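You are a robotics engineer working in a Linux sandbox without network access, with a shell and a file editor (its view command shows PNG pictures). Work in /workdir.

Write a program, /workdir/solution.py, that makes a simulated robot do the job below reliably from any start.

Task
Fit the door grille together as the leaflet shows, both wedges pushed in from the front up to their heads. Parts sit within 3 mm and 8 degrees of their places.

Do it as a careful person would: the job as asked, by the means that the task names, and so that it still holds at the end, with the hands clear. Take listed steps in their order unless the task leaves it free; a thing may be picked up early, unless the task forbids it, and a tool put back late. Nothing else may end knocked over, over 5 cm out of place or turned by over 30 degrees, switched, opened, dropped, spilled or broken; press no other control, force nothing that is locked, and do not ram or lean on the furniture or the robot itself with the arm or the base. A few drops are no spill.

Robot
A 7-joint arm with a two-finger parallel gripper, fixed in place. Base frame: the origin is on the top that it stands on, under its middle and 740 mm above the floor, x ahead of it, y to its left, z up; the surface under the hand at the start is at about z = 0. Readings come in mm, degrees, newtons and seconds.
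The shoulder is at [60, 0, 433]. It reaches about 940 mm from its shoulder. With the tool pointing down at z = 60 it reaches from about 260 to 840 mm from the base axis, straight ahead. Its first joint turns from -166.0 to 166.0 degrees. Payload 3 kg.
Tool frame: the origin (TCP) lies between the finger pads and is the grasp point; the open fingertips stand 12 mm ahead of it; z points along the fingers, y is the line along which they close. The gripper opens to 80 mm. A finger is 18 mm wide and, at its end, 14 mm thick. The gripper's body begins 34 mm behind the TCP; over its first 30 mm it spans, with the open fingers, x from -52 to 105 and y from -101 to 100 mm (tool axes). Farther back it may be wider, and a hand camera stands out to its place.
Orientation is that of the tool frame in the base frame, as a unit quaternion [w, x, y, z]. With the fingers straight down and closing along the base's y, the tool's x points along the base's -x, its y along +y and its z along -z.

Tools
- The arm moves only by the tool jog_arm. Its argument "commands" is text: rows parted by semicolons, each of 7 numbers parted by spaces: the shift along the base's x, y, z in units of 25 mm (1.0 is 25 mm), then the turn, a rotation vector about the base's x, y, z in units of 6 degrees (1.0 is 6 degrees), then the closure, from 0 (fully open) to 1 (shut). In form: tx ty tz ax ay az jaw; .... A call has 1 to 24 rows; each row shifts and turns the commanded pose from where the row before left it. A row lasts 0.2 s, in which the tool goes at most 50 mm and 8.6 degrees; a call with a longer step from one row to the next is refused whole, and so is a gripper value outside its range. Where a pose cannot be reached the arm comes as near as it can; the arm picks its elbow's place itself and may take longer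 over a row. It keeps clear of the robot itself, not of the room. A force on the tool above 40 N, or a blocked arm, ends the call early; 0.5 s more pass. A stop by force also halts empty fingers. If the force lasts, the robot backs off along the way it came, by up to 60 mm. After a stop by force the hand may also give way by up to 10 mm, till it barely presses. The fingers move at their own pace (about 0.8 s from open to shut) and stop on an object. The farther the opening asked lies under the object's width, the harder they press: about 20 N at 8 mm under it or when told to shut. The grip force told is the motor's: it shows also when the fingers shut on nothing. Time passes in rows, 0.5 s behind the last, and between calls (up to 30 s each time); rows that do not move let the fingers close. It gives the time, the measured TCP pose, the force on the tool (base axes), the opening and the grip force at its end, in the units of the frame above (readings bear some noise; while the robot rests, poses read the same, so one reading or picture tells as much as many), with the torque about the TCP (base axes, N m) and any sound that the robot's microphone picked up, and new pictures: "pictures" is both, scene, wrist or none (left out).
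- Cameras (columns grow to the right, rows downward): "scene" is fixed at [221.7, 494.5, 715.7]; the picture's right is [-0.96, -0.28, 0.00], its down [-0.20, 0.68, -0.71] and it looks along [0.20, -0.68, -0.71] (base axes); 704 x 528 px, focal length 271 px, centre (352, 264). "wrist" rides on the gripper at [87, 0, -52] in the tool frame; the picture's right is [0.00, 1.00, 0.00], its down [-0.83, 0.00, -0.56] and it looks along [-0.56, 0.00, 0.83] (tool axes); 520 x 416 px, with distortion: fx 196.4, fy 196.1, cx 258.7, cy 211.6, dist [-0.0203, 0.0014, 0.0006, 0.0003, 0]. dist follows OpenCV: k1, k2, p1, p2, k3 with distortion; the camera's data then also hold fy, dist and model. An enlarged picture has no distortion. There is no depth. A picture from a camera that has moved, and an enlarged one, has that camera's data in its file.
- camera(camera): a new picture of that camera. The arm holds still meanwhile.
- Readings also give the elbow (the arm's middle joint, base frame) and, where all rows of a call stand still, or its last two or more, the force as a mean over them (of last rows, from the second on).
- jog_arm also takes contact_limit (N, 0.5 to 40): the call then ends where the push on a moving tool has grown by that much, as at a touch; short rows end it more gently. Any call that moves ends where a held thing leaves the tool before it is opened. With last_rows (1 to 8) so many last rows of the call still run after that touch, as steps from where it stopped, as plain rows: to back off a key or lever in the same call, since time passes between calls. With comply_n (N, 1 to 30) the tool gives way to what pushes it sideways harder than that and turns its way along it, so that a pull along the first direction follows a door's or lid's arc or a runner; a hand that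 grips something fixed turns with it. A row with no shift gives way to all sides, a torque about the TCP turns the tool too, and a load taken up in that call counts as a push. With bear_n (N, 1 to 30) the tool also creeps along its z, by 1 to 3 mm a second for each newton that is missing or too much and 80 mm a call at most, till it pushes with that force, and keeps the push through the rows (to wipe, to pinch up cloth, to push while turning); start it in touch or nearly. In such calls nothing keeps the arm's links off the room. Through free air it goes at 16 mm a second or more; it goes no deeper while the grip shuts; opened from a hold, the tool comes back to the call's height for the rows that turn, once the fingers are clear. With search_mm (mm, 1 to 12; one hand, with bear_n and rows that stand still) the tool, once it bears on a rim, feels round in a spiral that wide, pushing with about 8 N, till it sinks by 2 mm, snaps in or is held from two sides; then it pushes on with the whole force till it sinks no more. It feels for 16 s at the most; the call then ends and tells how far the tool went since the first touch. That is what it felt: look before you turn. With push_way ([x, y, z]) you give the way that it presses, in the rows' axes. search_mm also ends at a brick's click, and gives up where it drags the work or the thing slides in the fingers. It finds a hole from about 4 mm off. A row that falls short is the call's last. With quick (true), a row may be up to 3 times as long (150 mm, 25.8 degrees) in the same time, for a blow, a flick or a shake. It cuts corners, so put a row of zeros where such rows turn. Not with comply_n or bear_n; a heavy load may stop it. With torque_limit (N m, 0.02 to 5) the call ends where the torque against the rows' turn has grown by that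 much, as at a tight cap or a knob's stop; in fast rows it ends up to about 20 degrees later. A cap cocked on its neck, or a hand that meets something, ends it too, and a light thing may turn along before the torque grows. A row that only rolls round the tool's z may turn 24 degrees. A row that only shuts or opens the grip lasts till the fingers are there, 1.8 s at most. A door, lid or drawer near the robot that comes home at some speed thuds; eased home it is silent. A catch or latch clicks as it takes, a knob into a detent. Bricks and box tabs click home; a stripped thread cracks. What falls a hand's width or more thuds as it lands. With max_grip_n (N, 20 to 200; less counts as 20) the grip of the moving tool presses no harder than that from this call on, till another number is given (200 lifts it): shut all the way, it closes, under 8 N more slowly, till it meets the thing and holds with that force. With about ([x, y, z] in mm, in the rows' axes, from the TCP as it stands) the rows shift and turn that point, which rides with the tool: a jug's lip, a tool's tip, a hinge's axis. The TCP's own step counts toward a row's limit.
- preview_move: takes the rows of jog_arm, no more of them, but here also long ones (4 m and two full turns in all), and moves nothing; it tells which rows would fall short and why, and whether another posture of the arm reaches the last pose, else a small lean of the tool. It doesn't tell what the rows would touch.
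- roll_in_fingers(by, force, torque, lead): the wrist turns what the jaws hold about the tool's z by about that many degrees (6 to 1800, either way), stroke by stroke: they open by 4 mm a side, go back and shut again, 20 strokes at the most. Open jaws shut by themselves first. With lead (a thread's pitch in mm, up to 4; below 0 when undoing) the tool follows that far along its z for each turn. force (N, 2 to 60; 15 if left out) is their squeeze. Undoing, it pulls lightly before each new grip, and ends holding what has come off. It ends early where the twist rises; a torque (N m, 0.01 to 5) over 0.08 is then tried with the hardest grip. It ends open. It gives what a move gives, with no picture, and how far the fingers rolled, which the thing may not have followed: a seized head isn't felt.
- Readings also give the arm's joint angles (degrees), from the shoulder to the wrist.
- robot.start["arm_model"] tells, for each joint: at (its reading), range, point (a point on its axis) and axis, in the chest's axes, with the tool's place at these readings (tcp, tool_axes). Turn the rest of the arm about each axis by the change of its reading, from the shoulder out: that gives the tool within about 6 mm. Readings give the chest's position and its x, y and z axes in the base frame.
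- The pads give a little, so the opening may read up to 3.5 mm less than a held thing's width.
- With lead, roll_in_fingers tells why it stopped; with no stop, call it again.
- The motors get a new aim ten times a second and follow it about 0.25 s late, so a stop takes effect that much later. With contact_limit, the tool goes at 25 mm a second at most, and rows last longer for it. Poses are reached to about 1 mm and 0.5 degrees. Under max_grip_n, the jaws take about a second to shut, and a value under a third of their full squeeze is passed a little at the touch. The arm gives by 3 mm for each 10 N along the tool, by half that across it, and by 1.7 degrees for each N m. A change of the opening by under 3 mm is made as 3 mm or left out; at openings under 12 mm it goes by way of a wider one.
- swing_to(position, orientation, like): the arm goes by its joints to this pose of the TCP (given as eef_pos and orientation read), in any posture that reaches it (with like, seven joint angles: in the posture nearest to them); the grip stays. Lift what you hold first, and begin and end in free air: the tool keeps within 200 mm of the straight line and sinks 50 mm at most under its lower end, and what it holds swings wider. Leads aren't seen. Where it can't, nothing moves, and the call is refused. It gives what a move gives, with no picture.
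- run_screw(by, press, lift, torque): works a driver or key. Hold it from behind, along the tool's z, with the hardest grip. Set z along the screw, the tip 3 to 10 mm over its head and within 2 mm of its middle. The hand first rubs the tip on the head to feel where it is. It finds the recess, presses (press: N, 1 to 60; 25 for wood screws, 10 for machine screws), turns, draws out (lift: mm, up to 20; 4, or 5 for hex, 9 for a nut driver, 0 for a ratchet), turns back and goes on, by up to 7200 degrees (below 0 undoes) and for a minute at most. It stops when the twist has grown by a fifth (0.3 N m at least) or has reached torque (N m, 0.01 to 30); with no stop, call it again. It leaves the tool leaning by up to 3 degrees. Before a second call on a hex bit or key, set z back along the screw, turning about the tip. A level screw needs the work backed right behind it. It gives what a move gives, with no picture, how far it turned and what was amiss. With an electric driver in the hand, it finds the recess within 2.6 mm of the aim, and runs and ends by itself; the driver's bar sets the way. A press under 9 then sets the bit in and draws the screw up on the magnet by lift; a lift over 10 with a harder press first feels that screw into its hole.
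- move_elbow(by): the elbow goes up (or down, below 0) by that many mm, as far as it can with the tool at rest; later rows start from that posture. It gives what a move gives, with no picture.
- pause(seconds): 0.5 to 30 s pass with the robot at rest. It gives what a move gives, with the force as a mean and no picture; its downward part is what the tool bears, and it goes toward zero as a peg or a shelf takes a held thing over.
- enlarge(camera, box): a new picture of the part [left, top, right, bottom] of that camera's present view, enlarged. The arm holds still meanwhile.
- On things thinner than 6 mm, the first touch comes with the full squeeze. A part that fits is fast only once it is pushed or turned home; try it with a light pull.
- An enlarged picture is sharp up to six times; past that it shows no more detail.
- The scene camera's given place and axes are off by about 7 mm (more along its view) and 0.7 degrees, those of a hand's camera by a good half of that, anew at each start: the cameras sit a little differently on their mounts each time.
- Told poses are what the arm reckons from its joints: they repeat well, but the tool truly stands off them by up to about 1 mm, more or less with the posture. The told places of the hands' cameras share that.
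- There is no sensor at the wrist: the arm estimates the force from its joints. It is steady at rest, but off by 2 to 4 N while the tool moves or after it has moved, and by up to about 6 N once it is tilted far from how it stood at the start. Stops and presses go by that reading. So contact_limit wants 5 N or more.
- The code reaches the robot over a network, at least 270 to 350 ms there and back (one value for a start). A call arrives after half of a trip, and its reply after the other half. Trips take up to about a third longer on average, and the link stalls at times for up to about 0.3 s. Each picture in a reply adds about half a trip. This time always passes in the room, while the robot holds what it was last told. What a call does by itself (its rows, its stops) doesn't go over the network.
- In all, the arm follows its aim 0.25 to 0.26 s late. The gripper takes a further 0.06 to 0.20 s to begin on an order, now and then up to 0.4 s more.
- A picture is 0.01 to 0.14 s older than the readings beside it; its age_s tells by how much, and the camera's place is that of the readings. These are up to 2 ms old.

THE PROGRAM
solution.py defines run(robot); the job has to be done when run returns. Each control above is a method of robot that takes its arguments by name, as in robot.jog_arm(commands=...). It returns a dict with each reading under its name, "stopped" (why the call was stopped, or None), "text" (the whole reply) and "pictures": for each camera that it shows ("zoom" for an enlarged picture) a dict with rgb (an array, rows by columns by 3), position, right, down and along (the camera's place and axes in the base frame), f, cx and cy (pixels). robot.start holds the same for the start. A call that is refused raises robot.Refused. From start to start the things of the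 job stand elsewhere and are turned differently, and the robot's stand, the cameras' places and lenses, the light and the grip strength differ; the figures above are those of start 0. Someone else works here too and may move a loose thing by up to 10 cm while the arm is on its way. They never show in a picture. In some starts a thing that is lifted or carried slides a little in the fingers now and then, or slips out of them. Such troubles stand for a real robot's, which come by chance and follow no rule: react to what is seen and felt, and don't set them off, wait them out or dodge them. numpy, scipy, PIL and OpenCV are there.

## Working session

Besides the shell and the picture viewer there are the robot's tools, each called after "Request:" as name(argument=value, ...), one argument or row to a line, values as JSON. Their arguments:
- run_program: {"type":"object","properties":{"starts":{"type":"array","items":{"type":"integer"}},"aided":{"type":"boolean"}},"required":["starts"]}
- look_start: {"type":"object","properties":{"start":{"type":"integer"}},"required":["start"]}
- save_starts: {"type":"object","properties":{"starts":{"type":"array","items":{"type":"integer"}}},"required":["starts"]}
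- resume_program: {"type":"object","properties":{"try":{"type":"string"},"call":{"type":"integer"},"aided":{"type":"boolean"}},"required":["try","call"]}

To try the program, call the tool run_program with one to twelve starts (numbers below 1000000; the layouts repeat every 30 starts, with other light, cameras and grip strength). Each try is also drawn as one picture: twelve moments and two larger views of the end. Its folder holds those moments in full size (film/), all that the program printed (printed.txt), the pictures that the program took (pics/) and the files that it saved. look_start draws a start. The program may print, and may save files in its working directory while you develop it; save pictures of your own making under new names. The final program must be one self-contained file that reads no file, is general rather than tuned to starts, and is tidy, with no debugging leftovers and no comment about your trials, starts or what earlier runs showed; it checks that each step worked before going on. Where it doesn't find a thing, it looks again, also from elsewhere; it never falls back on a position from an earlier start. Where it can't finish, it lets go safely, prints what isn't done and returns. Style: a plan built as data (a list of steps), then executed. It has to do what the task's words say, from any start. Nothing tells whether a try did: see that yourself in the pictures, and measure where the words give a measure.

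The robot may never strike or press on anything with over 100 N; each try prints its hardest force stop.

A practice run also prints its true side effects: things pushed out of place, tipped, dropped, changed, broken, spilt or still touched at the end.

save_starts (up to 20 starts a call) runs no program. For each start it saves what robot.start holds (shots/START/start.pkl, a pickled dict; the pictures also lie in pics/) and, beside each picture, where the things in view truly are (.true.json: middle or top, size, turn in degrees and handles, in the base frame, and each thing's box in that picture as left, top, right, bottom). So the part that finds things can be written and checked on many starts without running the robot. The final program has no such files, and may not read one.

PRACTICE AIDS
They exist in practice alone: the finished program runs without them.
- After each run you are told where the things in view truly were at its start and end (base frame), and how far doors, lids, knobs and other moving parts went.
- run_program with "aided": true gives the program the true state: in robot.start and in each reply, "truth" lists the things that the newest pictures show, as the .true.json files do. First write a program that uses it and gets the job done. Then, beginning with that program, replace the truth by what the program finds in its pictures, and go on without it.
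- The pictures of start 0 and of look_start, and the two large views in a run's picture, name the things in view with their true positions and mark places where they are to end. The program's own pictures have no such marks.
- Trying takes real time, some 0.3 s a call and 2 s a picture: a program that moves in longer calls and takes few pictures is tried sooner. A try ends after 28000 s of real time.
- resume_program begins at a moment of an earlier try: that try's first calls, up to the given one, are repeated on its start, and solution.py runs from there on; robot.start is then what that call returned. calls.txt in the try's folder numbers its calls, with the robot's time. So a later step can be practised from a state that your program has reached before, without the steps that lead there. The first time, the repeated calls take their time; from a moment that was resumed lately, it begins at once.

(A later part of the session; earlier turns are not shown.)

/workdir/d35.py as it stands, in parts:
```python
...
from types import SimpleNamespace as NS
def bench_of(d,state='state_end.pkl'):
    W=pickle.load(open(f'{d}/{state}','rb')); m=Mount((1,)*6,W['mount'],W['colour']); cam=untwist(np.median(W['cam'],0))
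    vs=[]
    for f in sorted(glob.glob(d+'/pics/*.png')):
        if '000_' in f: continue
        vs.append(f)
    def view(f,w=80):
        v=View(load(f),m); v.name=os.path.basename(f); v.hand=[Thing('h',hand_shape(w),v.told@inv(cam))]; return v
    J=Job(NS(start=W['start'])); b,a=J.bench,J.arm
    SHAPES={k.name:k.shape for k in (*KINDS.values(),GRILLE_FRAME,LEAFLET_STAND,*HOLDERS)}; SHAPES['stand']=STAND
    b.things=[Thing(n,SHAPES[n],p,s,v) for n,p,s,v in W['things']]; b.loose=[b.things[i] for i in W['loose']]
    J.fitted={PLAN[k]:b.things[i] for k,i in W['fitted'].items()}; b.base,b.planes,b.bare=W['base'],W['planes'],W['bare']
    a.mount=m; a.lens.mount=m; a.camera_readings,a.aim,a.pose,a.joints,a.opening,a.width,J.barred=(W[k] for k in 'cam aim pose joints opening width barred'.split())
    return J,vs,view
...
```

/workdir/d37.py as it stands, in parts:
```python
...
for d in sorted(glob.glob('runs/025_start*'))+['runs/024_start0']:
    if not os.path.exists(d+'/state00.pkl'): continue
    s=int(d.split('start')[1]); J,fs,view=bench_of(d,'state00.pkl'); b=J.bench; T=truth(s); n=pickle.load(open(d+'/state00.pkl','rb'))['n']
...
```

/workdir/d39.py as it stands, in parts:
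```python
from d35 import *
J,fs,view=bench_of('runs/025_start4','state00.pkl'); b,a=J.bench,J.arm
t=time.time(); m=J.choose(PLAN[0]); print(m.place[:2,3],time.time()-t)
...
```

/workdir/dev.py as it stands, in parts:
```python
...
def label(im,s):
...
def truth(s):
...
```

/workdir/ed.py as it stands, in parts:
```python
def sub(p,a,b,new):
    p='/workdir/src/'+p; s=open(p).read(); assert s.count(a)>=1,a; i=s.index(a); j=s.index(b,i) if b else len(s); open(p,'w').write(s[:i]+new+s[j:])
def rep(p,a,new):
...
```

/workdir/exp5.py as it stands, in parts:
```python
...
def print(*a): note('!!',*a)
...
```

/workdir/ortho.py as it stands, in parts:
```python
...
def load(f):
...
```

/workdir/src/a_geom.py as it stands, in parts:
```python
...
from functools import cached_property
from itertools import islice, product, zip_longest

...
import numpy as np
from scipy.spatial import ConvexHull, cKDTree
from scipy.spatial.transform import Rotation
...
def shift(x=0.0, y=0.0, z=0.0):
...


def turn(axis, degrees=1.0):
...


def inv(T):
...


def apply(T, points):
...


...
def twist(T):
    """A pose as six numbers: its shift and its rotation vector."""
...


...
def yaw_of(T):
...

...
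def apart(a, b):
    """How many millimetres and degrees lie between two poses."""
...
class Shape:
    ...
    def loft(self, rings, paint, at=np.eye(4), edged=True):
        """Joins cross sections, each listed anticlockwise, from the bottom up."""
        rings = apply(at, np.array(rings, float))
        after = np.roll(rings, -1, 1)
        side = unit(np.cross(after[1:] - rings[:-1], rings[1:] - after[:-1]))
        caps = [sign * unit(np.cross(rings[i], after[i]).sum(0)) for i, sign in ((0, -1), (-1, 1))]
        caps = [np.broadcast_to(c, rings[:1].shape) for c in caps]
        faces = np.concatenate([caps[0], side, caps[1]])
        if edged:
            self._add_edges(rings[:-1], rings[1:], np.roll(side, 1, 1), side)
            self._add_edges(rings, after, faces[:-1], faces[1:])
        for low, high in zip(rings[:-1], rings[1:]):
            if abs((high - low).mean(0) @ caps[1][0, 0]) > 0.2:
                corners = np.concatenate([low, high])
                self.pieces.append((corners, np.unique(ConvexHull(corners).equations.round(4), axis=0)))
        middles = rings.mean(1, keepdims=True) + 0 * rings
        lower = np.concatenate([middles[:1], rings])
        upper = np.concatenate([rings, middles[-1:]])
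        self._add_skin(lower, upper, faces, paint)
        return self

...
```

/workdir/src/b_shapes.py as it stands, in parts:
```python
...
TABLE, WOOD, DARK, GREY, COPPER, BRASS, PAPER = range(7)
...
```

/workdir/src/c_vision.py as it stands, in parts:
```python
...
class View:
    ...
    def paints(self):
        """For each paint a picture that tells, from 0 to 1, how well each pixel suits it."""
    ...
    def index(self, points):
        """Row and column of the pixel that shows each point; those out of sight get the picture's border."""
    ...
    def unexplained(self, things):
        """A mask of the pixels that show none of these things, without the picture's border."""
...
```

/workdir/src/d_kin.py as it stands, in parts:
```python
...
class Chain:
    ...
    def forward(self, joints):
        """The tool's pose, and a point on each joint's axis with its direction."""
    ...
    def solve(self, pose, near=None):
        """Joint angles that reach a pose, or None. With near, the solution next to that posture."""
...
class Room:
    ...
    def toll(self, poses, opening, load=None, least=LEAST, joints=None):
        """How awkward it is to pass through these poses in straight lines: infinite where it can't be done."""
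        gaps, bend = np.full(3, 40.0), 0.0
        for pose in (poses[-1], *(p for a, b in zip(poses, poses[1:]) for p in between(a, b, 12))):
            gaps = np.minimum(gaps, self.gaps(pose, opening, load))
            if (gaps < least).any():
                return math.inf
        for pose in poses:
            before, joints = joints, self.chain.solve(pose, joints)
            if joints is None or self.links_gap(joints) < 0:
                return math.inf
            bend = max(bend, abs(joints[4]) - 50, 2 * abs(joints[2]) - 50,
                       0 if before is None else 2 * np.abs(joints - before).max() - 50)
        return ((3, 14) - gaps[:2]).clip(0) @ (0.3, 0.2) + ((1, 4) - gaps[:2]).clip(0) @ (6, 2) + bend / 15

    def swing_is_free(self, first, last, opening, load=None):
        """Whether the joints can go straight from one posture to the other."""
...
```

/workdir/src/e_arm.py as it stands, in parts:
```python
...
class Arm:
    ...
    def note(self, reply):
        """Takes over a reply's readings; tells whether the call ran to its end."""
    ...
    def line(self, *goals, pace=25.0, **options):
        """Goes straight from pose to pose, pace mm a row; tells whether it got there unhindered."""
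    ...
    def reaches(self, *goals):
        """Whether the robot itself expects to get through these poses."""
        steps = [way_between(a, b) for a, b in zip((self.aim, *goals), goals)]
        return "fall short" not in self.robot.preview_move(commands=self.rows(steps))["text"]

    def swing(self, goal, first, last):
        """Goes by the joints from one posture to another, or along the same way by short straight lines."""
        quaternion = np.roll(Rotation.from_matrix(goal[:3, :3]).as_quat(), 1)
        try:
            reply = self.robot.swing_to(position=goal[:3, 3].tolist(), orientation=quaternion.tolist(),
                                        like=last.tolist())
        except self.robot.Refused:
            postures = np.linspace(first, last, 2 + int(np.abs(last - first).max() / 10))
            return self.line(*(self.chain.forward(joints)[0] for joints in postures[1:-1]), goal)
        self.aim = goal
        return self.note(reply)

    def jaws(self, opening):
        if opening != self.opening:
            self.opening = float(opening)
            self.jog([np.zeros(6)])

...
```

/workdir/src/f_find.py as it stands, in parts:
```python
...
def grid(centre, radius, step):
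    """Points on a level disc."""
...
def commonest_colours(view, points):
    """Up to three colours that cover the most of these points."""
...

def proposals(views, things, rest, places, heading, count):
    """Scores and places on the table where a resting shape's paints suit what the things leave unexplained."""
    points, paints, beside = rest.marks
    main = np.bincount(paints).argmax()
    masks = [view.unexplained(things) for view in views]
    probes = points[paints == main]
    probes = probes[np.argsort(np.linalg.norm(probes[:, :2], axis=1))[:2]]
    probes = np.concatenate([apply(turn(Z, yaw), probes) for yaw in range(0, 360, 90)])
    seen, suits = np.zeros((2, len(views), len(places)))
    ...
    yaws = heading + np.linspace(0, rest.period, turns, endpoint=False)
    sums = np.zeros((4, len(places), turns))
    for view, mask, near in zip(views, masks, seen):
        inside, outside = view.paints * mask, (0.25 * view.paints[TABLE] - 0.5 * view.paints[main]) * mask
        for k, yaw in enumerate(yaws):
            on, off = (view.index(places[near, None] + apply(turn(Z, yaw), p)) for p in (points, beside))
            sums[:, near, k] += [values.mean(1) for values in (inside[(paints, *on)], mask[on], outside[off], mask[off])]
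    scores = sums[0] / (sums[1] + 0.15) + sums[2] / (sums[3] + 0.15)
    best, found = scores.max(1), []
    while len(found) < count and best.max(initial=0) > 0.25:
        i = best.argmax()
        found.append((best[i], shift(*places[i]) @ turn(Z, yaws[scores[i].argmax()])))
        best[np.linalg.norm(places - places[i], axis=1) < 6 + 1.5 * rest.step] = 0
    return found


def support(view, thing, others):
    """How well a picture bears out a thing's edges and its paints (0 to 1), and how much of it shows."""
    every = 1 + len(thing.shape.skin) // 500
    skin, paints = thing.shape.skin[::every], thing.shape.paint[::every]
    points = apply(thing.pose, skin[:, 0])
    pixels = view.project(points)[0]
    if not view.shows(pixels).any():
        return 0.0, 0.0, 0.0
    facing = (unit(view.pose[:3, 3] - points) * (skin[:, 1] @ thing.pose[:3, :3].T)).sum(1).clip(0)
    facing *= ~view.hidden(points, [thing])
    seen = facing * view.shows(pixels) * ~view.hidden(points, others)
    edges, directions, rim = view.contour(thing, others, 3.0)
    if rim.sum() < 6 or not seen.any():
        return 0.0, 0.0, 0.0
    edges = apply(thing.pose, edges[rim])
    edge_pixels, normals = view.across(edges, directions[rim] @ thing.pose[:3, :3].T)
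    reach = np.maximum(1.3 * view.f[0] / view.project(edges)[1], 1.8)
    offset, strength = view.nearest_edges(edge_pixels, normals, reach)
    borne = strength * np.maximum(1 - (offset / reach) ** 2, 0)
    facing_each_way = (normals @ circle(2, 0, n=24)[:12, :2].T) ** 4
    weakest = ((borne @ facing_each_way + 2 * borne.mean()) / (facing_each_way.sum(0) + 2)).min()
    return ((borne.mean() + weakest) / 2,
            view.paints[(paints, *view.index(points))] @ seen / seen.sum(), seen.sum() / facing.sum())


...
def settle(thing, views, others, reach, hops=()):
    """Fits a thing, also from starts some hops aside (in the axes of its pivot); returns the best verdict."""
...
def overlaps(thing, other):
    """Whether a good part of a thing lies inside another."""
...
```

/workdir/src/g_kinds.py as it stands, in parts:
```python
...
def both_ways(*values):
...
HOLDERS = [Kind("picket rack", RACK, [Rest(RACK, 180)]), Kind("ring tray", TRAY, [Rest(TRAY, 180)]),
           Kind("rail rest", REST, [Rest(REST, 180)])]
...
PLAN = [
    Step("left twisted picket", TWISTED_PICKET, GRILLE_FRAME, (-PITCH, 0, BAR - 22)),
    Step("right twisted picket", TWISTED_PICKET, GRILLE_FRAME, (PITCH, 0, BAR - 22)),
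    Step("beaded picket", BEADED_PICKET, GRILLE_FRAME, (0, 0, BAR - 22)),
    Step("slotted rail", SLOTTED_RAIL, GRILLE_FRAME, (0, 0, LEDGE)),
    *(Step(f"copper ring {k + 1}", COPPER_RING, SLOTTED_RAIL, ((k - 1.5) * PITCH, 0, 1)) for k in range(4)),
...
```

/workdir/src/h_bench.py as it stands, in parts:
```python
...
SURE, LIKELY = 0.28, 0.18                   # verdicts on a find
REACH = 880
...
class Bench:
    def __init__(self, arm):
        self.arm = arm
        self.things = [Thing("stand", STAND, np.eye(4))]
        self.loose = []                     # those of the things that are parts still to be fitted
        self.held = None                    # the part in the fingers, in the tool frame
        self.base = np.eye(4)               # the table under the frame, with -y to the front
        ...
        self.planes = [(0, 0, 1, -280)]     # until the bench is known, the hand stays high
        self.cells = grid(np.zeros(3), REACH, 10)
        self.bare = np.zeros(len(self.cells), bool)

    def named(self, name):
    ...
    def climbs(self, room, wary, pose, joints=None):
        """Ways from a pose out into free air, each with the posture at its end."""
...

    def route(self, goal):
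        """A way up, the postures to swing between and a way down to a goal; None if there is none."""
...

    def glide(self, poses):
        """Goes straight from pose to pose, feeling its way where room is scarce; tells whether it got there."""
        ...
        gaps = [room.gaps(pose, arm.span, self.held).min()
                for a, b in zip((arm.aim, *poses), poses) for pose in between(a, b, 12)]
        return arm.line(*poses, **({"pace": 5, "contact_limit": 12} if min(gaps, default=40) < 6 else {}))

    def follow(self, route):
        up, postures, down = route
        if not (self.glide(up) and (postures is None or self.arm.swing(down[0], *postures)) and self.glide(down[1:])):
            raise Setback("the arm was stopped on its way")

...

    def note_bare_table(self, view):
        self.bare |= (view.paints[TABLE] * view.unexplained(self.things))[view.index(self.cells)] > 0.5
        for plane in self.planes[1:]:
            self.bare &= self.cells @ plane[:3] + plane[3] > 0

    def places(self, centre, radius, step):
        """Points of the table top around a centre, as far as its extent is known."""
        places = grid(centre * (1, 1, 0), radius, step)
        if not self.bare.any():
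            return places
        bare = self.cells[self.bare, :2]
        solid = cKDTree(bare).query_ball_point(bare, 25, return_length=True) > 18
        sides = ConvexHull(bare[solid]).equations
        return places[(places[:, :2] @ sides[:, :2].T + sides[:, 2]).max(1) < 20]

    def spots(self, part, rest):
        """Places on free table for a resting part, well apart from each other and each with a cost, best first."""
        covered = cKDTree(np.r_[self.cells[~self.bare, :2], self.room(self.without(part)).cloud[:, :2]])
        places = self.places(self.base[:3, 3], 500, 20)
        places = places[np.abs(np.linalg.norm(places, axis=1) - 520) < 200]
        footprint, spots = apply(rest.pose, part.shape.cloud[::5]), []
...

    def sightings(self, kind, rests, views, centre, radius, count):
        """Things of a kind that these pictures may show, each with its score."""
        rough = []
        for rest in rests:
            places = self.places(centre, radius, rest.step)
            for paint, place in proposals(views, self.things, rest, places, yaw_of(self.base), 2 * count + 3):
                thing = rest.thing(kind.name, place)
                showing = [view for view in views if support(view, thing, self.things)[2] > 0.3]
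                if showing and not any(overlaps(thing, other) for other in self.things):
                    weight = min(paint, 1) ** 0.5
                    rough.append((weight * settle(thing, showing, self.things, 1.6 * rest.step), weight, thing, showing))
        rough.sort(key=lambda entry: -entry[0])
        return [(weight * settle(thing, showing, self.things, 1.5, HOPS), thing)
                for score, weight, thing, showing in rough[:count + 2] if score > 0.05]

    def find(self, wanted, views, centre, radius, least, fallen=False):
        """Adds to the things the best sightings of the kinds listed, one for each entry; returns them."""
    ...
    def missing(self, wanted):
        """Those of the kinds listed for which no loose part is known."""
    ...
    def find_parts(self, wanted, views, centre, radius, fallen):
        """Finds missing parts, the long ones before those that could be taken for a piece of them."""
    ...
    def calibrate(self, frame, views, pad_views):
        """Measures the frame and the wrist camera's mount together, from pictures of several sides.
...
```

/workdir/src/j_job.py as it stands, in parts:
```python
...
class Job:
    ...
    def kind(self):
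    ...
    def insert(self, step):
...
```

```bash
cd /workdir && export OMP_NUM_THREADS=1 OPENBLAS_NUM_THREADS=1 && cp -r src src_bak6 && cat > /tmp/e.py <<'EOF'
import sys; sys.path.insert(0,'/workdir')
from ed import *
# --- arm
sub('e_arm.py','    def swing(self','    def jaws','''    def swing(self, first, last):
        """Goes by the joints from one posture to another, or along the same way by short straight lines."""
        goal = self.chain.forward(last)[0]
        quaternion = np.roll(Rotation.from_matrix(goal[:3, :3]).as_quat(), 1)
        try:
            reply = self.robot.swing_to(position=goal[:3, 3].tolist(), orientation=quaternion.tolist(),
                                        like=last.tolist())
        except self.robot.Refused:
            postures = np.linspace(first, last, 2 + int(np.abs(last - first).max() / 10))
            return self.line(*(self.chain.forward(joints)[0] for joints in postures[1:]))
        self.aim = goal
        return self.note(reply)

''')
# --- routes
sub('h_bench.py','    def route(self','    def glide','''    def detour(self, first, last):
        """A posture half way between two others, with the tool high over the front of the frame; None if none."""
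        pose = self.arm.chain.forward((first + last) / 2)[0]
        pose[:3, 3] = apply(self.base, (0, -60, 450))
        return self.arm.chain.solve(pose, (first + last) / 2)

    def route(self, goal):
        """A way up, the postures to swing through and a way down to a goal; None if there is none."""
        arm, room = self.arm, self.room()
        if room.toll([goal], arm.span, self.held) == math.inf:
            return None
        if ((apart(arm.aim, goal) < (120, 20)).all()
                and room.toll([arm.aim, goal], arm.span, self.held, np.full(3, 8), arm.joints) < 3):
            return [goal], [], []
        wary, ups, downs = self.room([*self.things, self.body]), [], []
        for up, down in zip_longest(self.climbs(room, wary, arm.aim, arm.joints), self.climbs(room, wary, goal)):
            ups, downs = ups + [up] * bool(up), downs + [down] * bool(down)
            ends = [pair for pair in product(ups, downs) if pair[0] is up or pair[1] is down]
            routes = [(rise[1:], [first, last], sink[-2::-1]) for (rise, first), (sink, last) in ends]
            routes.sort(key=lambda route: len(route[0]) + len(route[2]))
            routes += [(rise, [first, via, last], sink) for rise, (first, last), sink in routes[-1:]
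                       if len(ends) > 5 and (via := self.detour(first, last)) is not None]
            for route in routes:
                if all(wary.swing_is_free(*pair, arm.span, self.held) for pair in pairwise(route[1])):
                    return route
        return None

''')
rep('h_bench.py','''        if not (self.glide(up) and (postures is None or self.arm.swing(down[0], *postures)) and self.glide(down[1:])):''',
'''        if not (self.glide(up) and all(self.arm.swing(*pair) for pair in pairwise(postures)) and self.glide(down)):''')
rep('h_bench.py',"for a, b in zip((arm.aim, *poses), poses) for pose","for a, b in pairwise([arm.aim, *poses]) for pose")
rep('e_arm.py',"for a, b in zip((self.aim, *goals), goals)]","for a, b in pairwise([self.aim, *goals])]")
rep('d_kin.py',"for a, b in zip(poses, poses[1:]) for p","for a, b in pairwise(poses) for p")
rep('a_geom.py',"from itertools import islice, product, zip_longest","from itertools import islice, pairwise, product, zip_longest")
rep('a_geom.py',"for low, high in zip(rings[:-1], rings[1:]):","for low, high in pairwise(rings):")
# --- table
rep('h_bench.py','''        self.cells = grid(np.zeros(3), REACH, 10)
        self.bare = np.zeros(len(self.cells), bool)
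''','''        self.cells = np.mgrid[-REACH:REACH + 1:10, -REACH:REACH + 1:10, 0:1].T[0].astype(float)
        self.votes = np.zeros(self.cells.shape[:2])     # pictures that show bare table in a cell, less those that don't
        self.bare = self.votes > 0
''')
sub('h_bench.py','    def note_bare_table','    def spots','''    def note_bare_table(self, view):
        """Keeps track of where the table top, all in one piece, is bare."""
        at = view.index(self.cells)
        self.votes += view.unexplained(self.things)[at] * np.sign(view.paints[TABLE][at] - 0.4)
        bare = (self.votes > 0) & (np.linalg.norm(self.cells, axis=2) < REACH)
        for plane in self.planes[1:]:
            bare &= self.cells @ plane[:3] + plane[3] > 0
        pieces = ndimage.label(ndimage.binary_opening(bare, iterations=1))[0]
        near = pieces[np.linalg.norm(self.cells - self.base[:3, 3], axis=2) < 250]
        self.bare = np.isin(pieces, near[near > 0])

    def places(self, centre, radius, step):
        """Points of the table top around a centre, as far as its extent is known."""
        places = grid(centre * (1, 1, 0), radius, step)
        if self.bare.any():
            for side in ConvexHull(self.cells[self.bare, :2]).equations:
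                places = places[places[:, :2] @ side[:2] + side[2] < 10]
        return places

''')
rep('a_geom.py',"from scipy.spatial import ConvexHull","from scipy import ndimage\nfrom scipy.spatial import ConvexHull")
# --- deeper search
rep('f_find.py',"def proposals(views, things, rest, places, heading, count):","def proposals(views, things, rest, places, heading):")
sub('f_find.py','    best, found = scores.max(1), []','def support','''    best = scores.max(1)
    while best.max(initial=0) > 0.25:
        i = best.argmax()
        yield scores[i].max(), shift(*places[i]) @ turn(Z, yaws[scores[i].argmax()])
        distance = np.linalg.norm(places - places[i], axis=1)
        best -= (distance < 6 + 1.5 * rest.step) + 0.03 * (distance < 50)


''')
sub('h_bench.py','        rough = []\n','        rough.sort','''        rough = []
        for rest in rests:
            places = self.places(centre, radius, rest.step)
            for k, (paint, place) in enumerate(proposals(views, self.things, rest, places, yaw_of(self.base))):
                if k >= (2 * count + 3 if sum(entry[0] > SURE for entry in rough) >= count else 24):
                    break
                thing = rest.thing(kind.name, place)
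                showing = [view for view in views if support(view, thing, self.things)[2] > 0.3]
                if showing and not any(overlaps(thing, other) for other in self.things):
                    weight = min(paint, 1) ** 0.5
                    rough.append((weight * settle(thing, showing, self.things, 1.6 * rest.step), weight, thing, showing))
''')
EOF
python /tmp/e.py; python - <<'EOF'
import sys; print(sys.version)
EOF
cat > d40.py <<'EOF'
# replays the survey of a run offline
from d35 import *
import resource
def replay(d):
    s=int(d.split('start')[1]); st='state00.pkl' if os.path.exists(d+'/state00.pkl') else 'state_end.pkl'
    J,fs,view=bench_of(d,st); b=J.bench; a=J.arm; T=truth(s); b.bare=b.votes>0; n=pickle.load(open(f'{d}/{st}','rb'))['n']; t0=time.time()
    cam=a.camera; vs=[]; pv=[]
    for f in fs[:34]:
        v=view(f)
        if len(pv)<8 and v.f[0]>800: v.told=cam; v.hand=[]; pv.append(v)
        elif v.f[0]>800 or (len(vs)>8 and v.told[2,3]<300): break
        else: vs.append(v)
    frame=b.named('frame')[0]; b.things=[t for t in b.things if t.name in('stand','frame','leaflet')]; b.loose=[]
    b.calibrate(frame,vs[1:5],pv); e=twist(inv(T[0].pose)@frame.pose)[[0,1,5]]
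    beside=[np.linspace((-170,y,0),(170,y,0),40) for y in both_ways(46,56)]; old=a.mount.table_colour; a.mount.table_colour=commonest_colours(vs[0],apply(frame.pose,np.concatenate(beside)))[0]
    for v in vs: v.__dict__.pop('paints',None)
    for v in vs[:1]+vs[5:]: b.note_bare_table(v)
    vs=vs[1:5]+vs[7:]; dou=b.find_parts([p.kind for p in PLAN],vs,b.base[:3,3],700,False); b.find(HOLDERS,vs,b.base[:3,3],600,.08); o=[]
    for t in b.things[3:]:
        c=min((u for u in T if u.name in t.name),key=lambda u:np.linalg.norm(u.middle-t.middle),default=None); m=np.linalg.norm(c.middle-t.middle)
        if m>4 or t in dou: o.append(f'{t.name[:8]}{"?"*(t in dou)} {m:.0f}')
    print(s,len(vs),e,(a.mount.table_colour-old).round(2),'missing',[k.name for k in b.missing([p.kind for p in PLAN])],len(b.things)-len(b.loose),o,'%.0fs'%(time.time()-t0),resource.getrusage(0).ru_maxrss//1000,flush=True)
    im=np.dstack([b.bare*200,(b.votes>0)*90+b.bare*110,(b.votes>0)*150]).astype('u1'); cv2.imwrite(f'pics/bare{s}.png',im)
for d in sys.argv[1:]: replay(d)
EOF
(python d40.py runs/025_start{3,11,12,1,2} > /tmp/a.txt 2>&1 &  python d40.py runs/025_start{4,6,7,9,13} > /tmp/b.txt 2>&1; wait); cat /tmp/a.txt /tmp/b.txt
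```

```text
3.13.15 (main, Aug  5 2026, 12:25:43) [GCC 15.3.0]
3 13 [-1.34  1.17 -0.08] [-0.12  0.    0.  ] missing [] 6 ['bud fini? 4', 'rail res 4'] 48s 304
11 13 [-0.48  0.28  0.2 ] [-0.05  0.    0.  ] missing [] 6 ['brass we? 1', 'picket r 6'] 39s 311
12 13 [0.66 1.7  0.05] [-0.11  0.    0.  ] missing [] 6 ['ring tra 4', 'rail res 4'] 32s 314
1 13 [-0.73  0.5  -0.29] [-0.03  0.01 -0.  ] missing [] 6 ['slotted  27', 'copper r? 1'] 34s 314
2 13 [-0.09 -0.23  0.39] [-0.01  0.    0.  ] missing [] 6 ['beaded p? 1', 'copper r? 2', 'copper r? 0', 'copper r? 2'] 38s 314
4 11 [ 0.13  0.49 -0.19] [-0.04  0.01 -0.  ] missing ['brass wedge'] 6 ['ball fin? 1', 'ball fin? 1'] 42s 279
6 11 [ 0.02 -0.09  0.1 ] [-0.09  0.    0.  ] missing [] 6 ['brass we? 3'] 38s 290
7 11 [-0.62 -0.5   0.29] [-0.03  0.    0.01] missing [] 6 ['ball fin? 2'] 36s 290
9 12 [-0.58 -0.69  0.32] [-0.03  0.    0.  ] missing [] 6 ['bud fini? 4'] 32s 295
13 11 [ 0.7  -0.17 -0.  ] [-0.04  0.    0.  ] missing ['copper ring'] 6 [] 32s 295
```

```bash
cd /workdir; ls; wc -l src/*.py; cat mk.sh build.sh
```

```text
__pycache__
a.pkl
a.txt
b.pkl
b.txt
build.sh
cal0.pkl
cal1.pkl
cal1.py
cal2.py
col.pkl
col.py
colrows.pkl
colstat.py
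d1.py
d10.py
d11.py
d12.py
d13.py
d14.py
d15.py
d16.py
d17.py
d18.py
d19.py
d2.py
d20.py
d21.py
d22.py
d23.py
d24.py
d25.py
d26.py
d27.py
d28.py
d29.py
d3.py
d30.py
d31.py
d32.py
d33.py
d34.py
d35.py
d36.py
d37.py
d38.py
d39.py
d4.py
d40.py
d5.py
d6.py
d7.py
d8.py
d9.py
dev.py
dims.py
ed.py
exp1.py
exp2.py
exp3.py
exp4.py
exp5.py
gt.pkl
lg.sh
lib0.py
mk.sh
mont.py
nr1.pkl
ortho.py
ov.py
p1.py
pics
resume_.py
runs
shots
solution.py
src
src_bak6
start0
sv.py
tile.py
tr.py
  167 src/a_geom.py
   97 src/b_shapes.py
  236 src/c_vision.py
  147 src/d_kin.py
  119 src/e_arm.py
  152 src/f_find.py
  147 src/g_kinds.py
  323 src/h_bench.py
   81 src/i_choose.py
  287 src/j_job.py
 1756 total
#!/bin/bash
# mk.sh [state.pkl] : dev build, optionally resuming from a saved state
cd /workdir
python - "$@" <<'PY'
import sys,pickle
if len(sys.argv)>1:
    d=open(sys.argv[1],'rb').read(); W=pickle.loads(d); print('resume at call',W['n'])
    import zlib,base64; s=f"import zlib,base64\nRESUME=zlib.decompress(base64.b64decode({base64.b64encode(zlib.compress(d))!r}))\n"
else: s='RESUME=None\n'
open('resume_.py','w').write(s)
PY
./build.sh exp5.py resume_.py
#!/bin/bash
cd /workdir; cat src/*.py "$@" > solution.py; python -m py_compile solution.py && wc -l solution.py
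```

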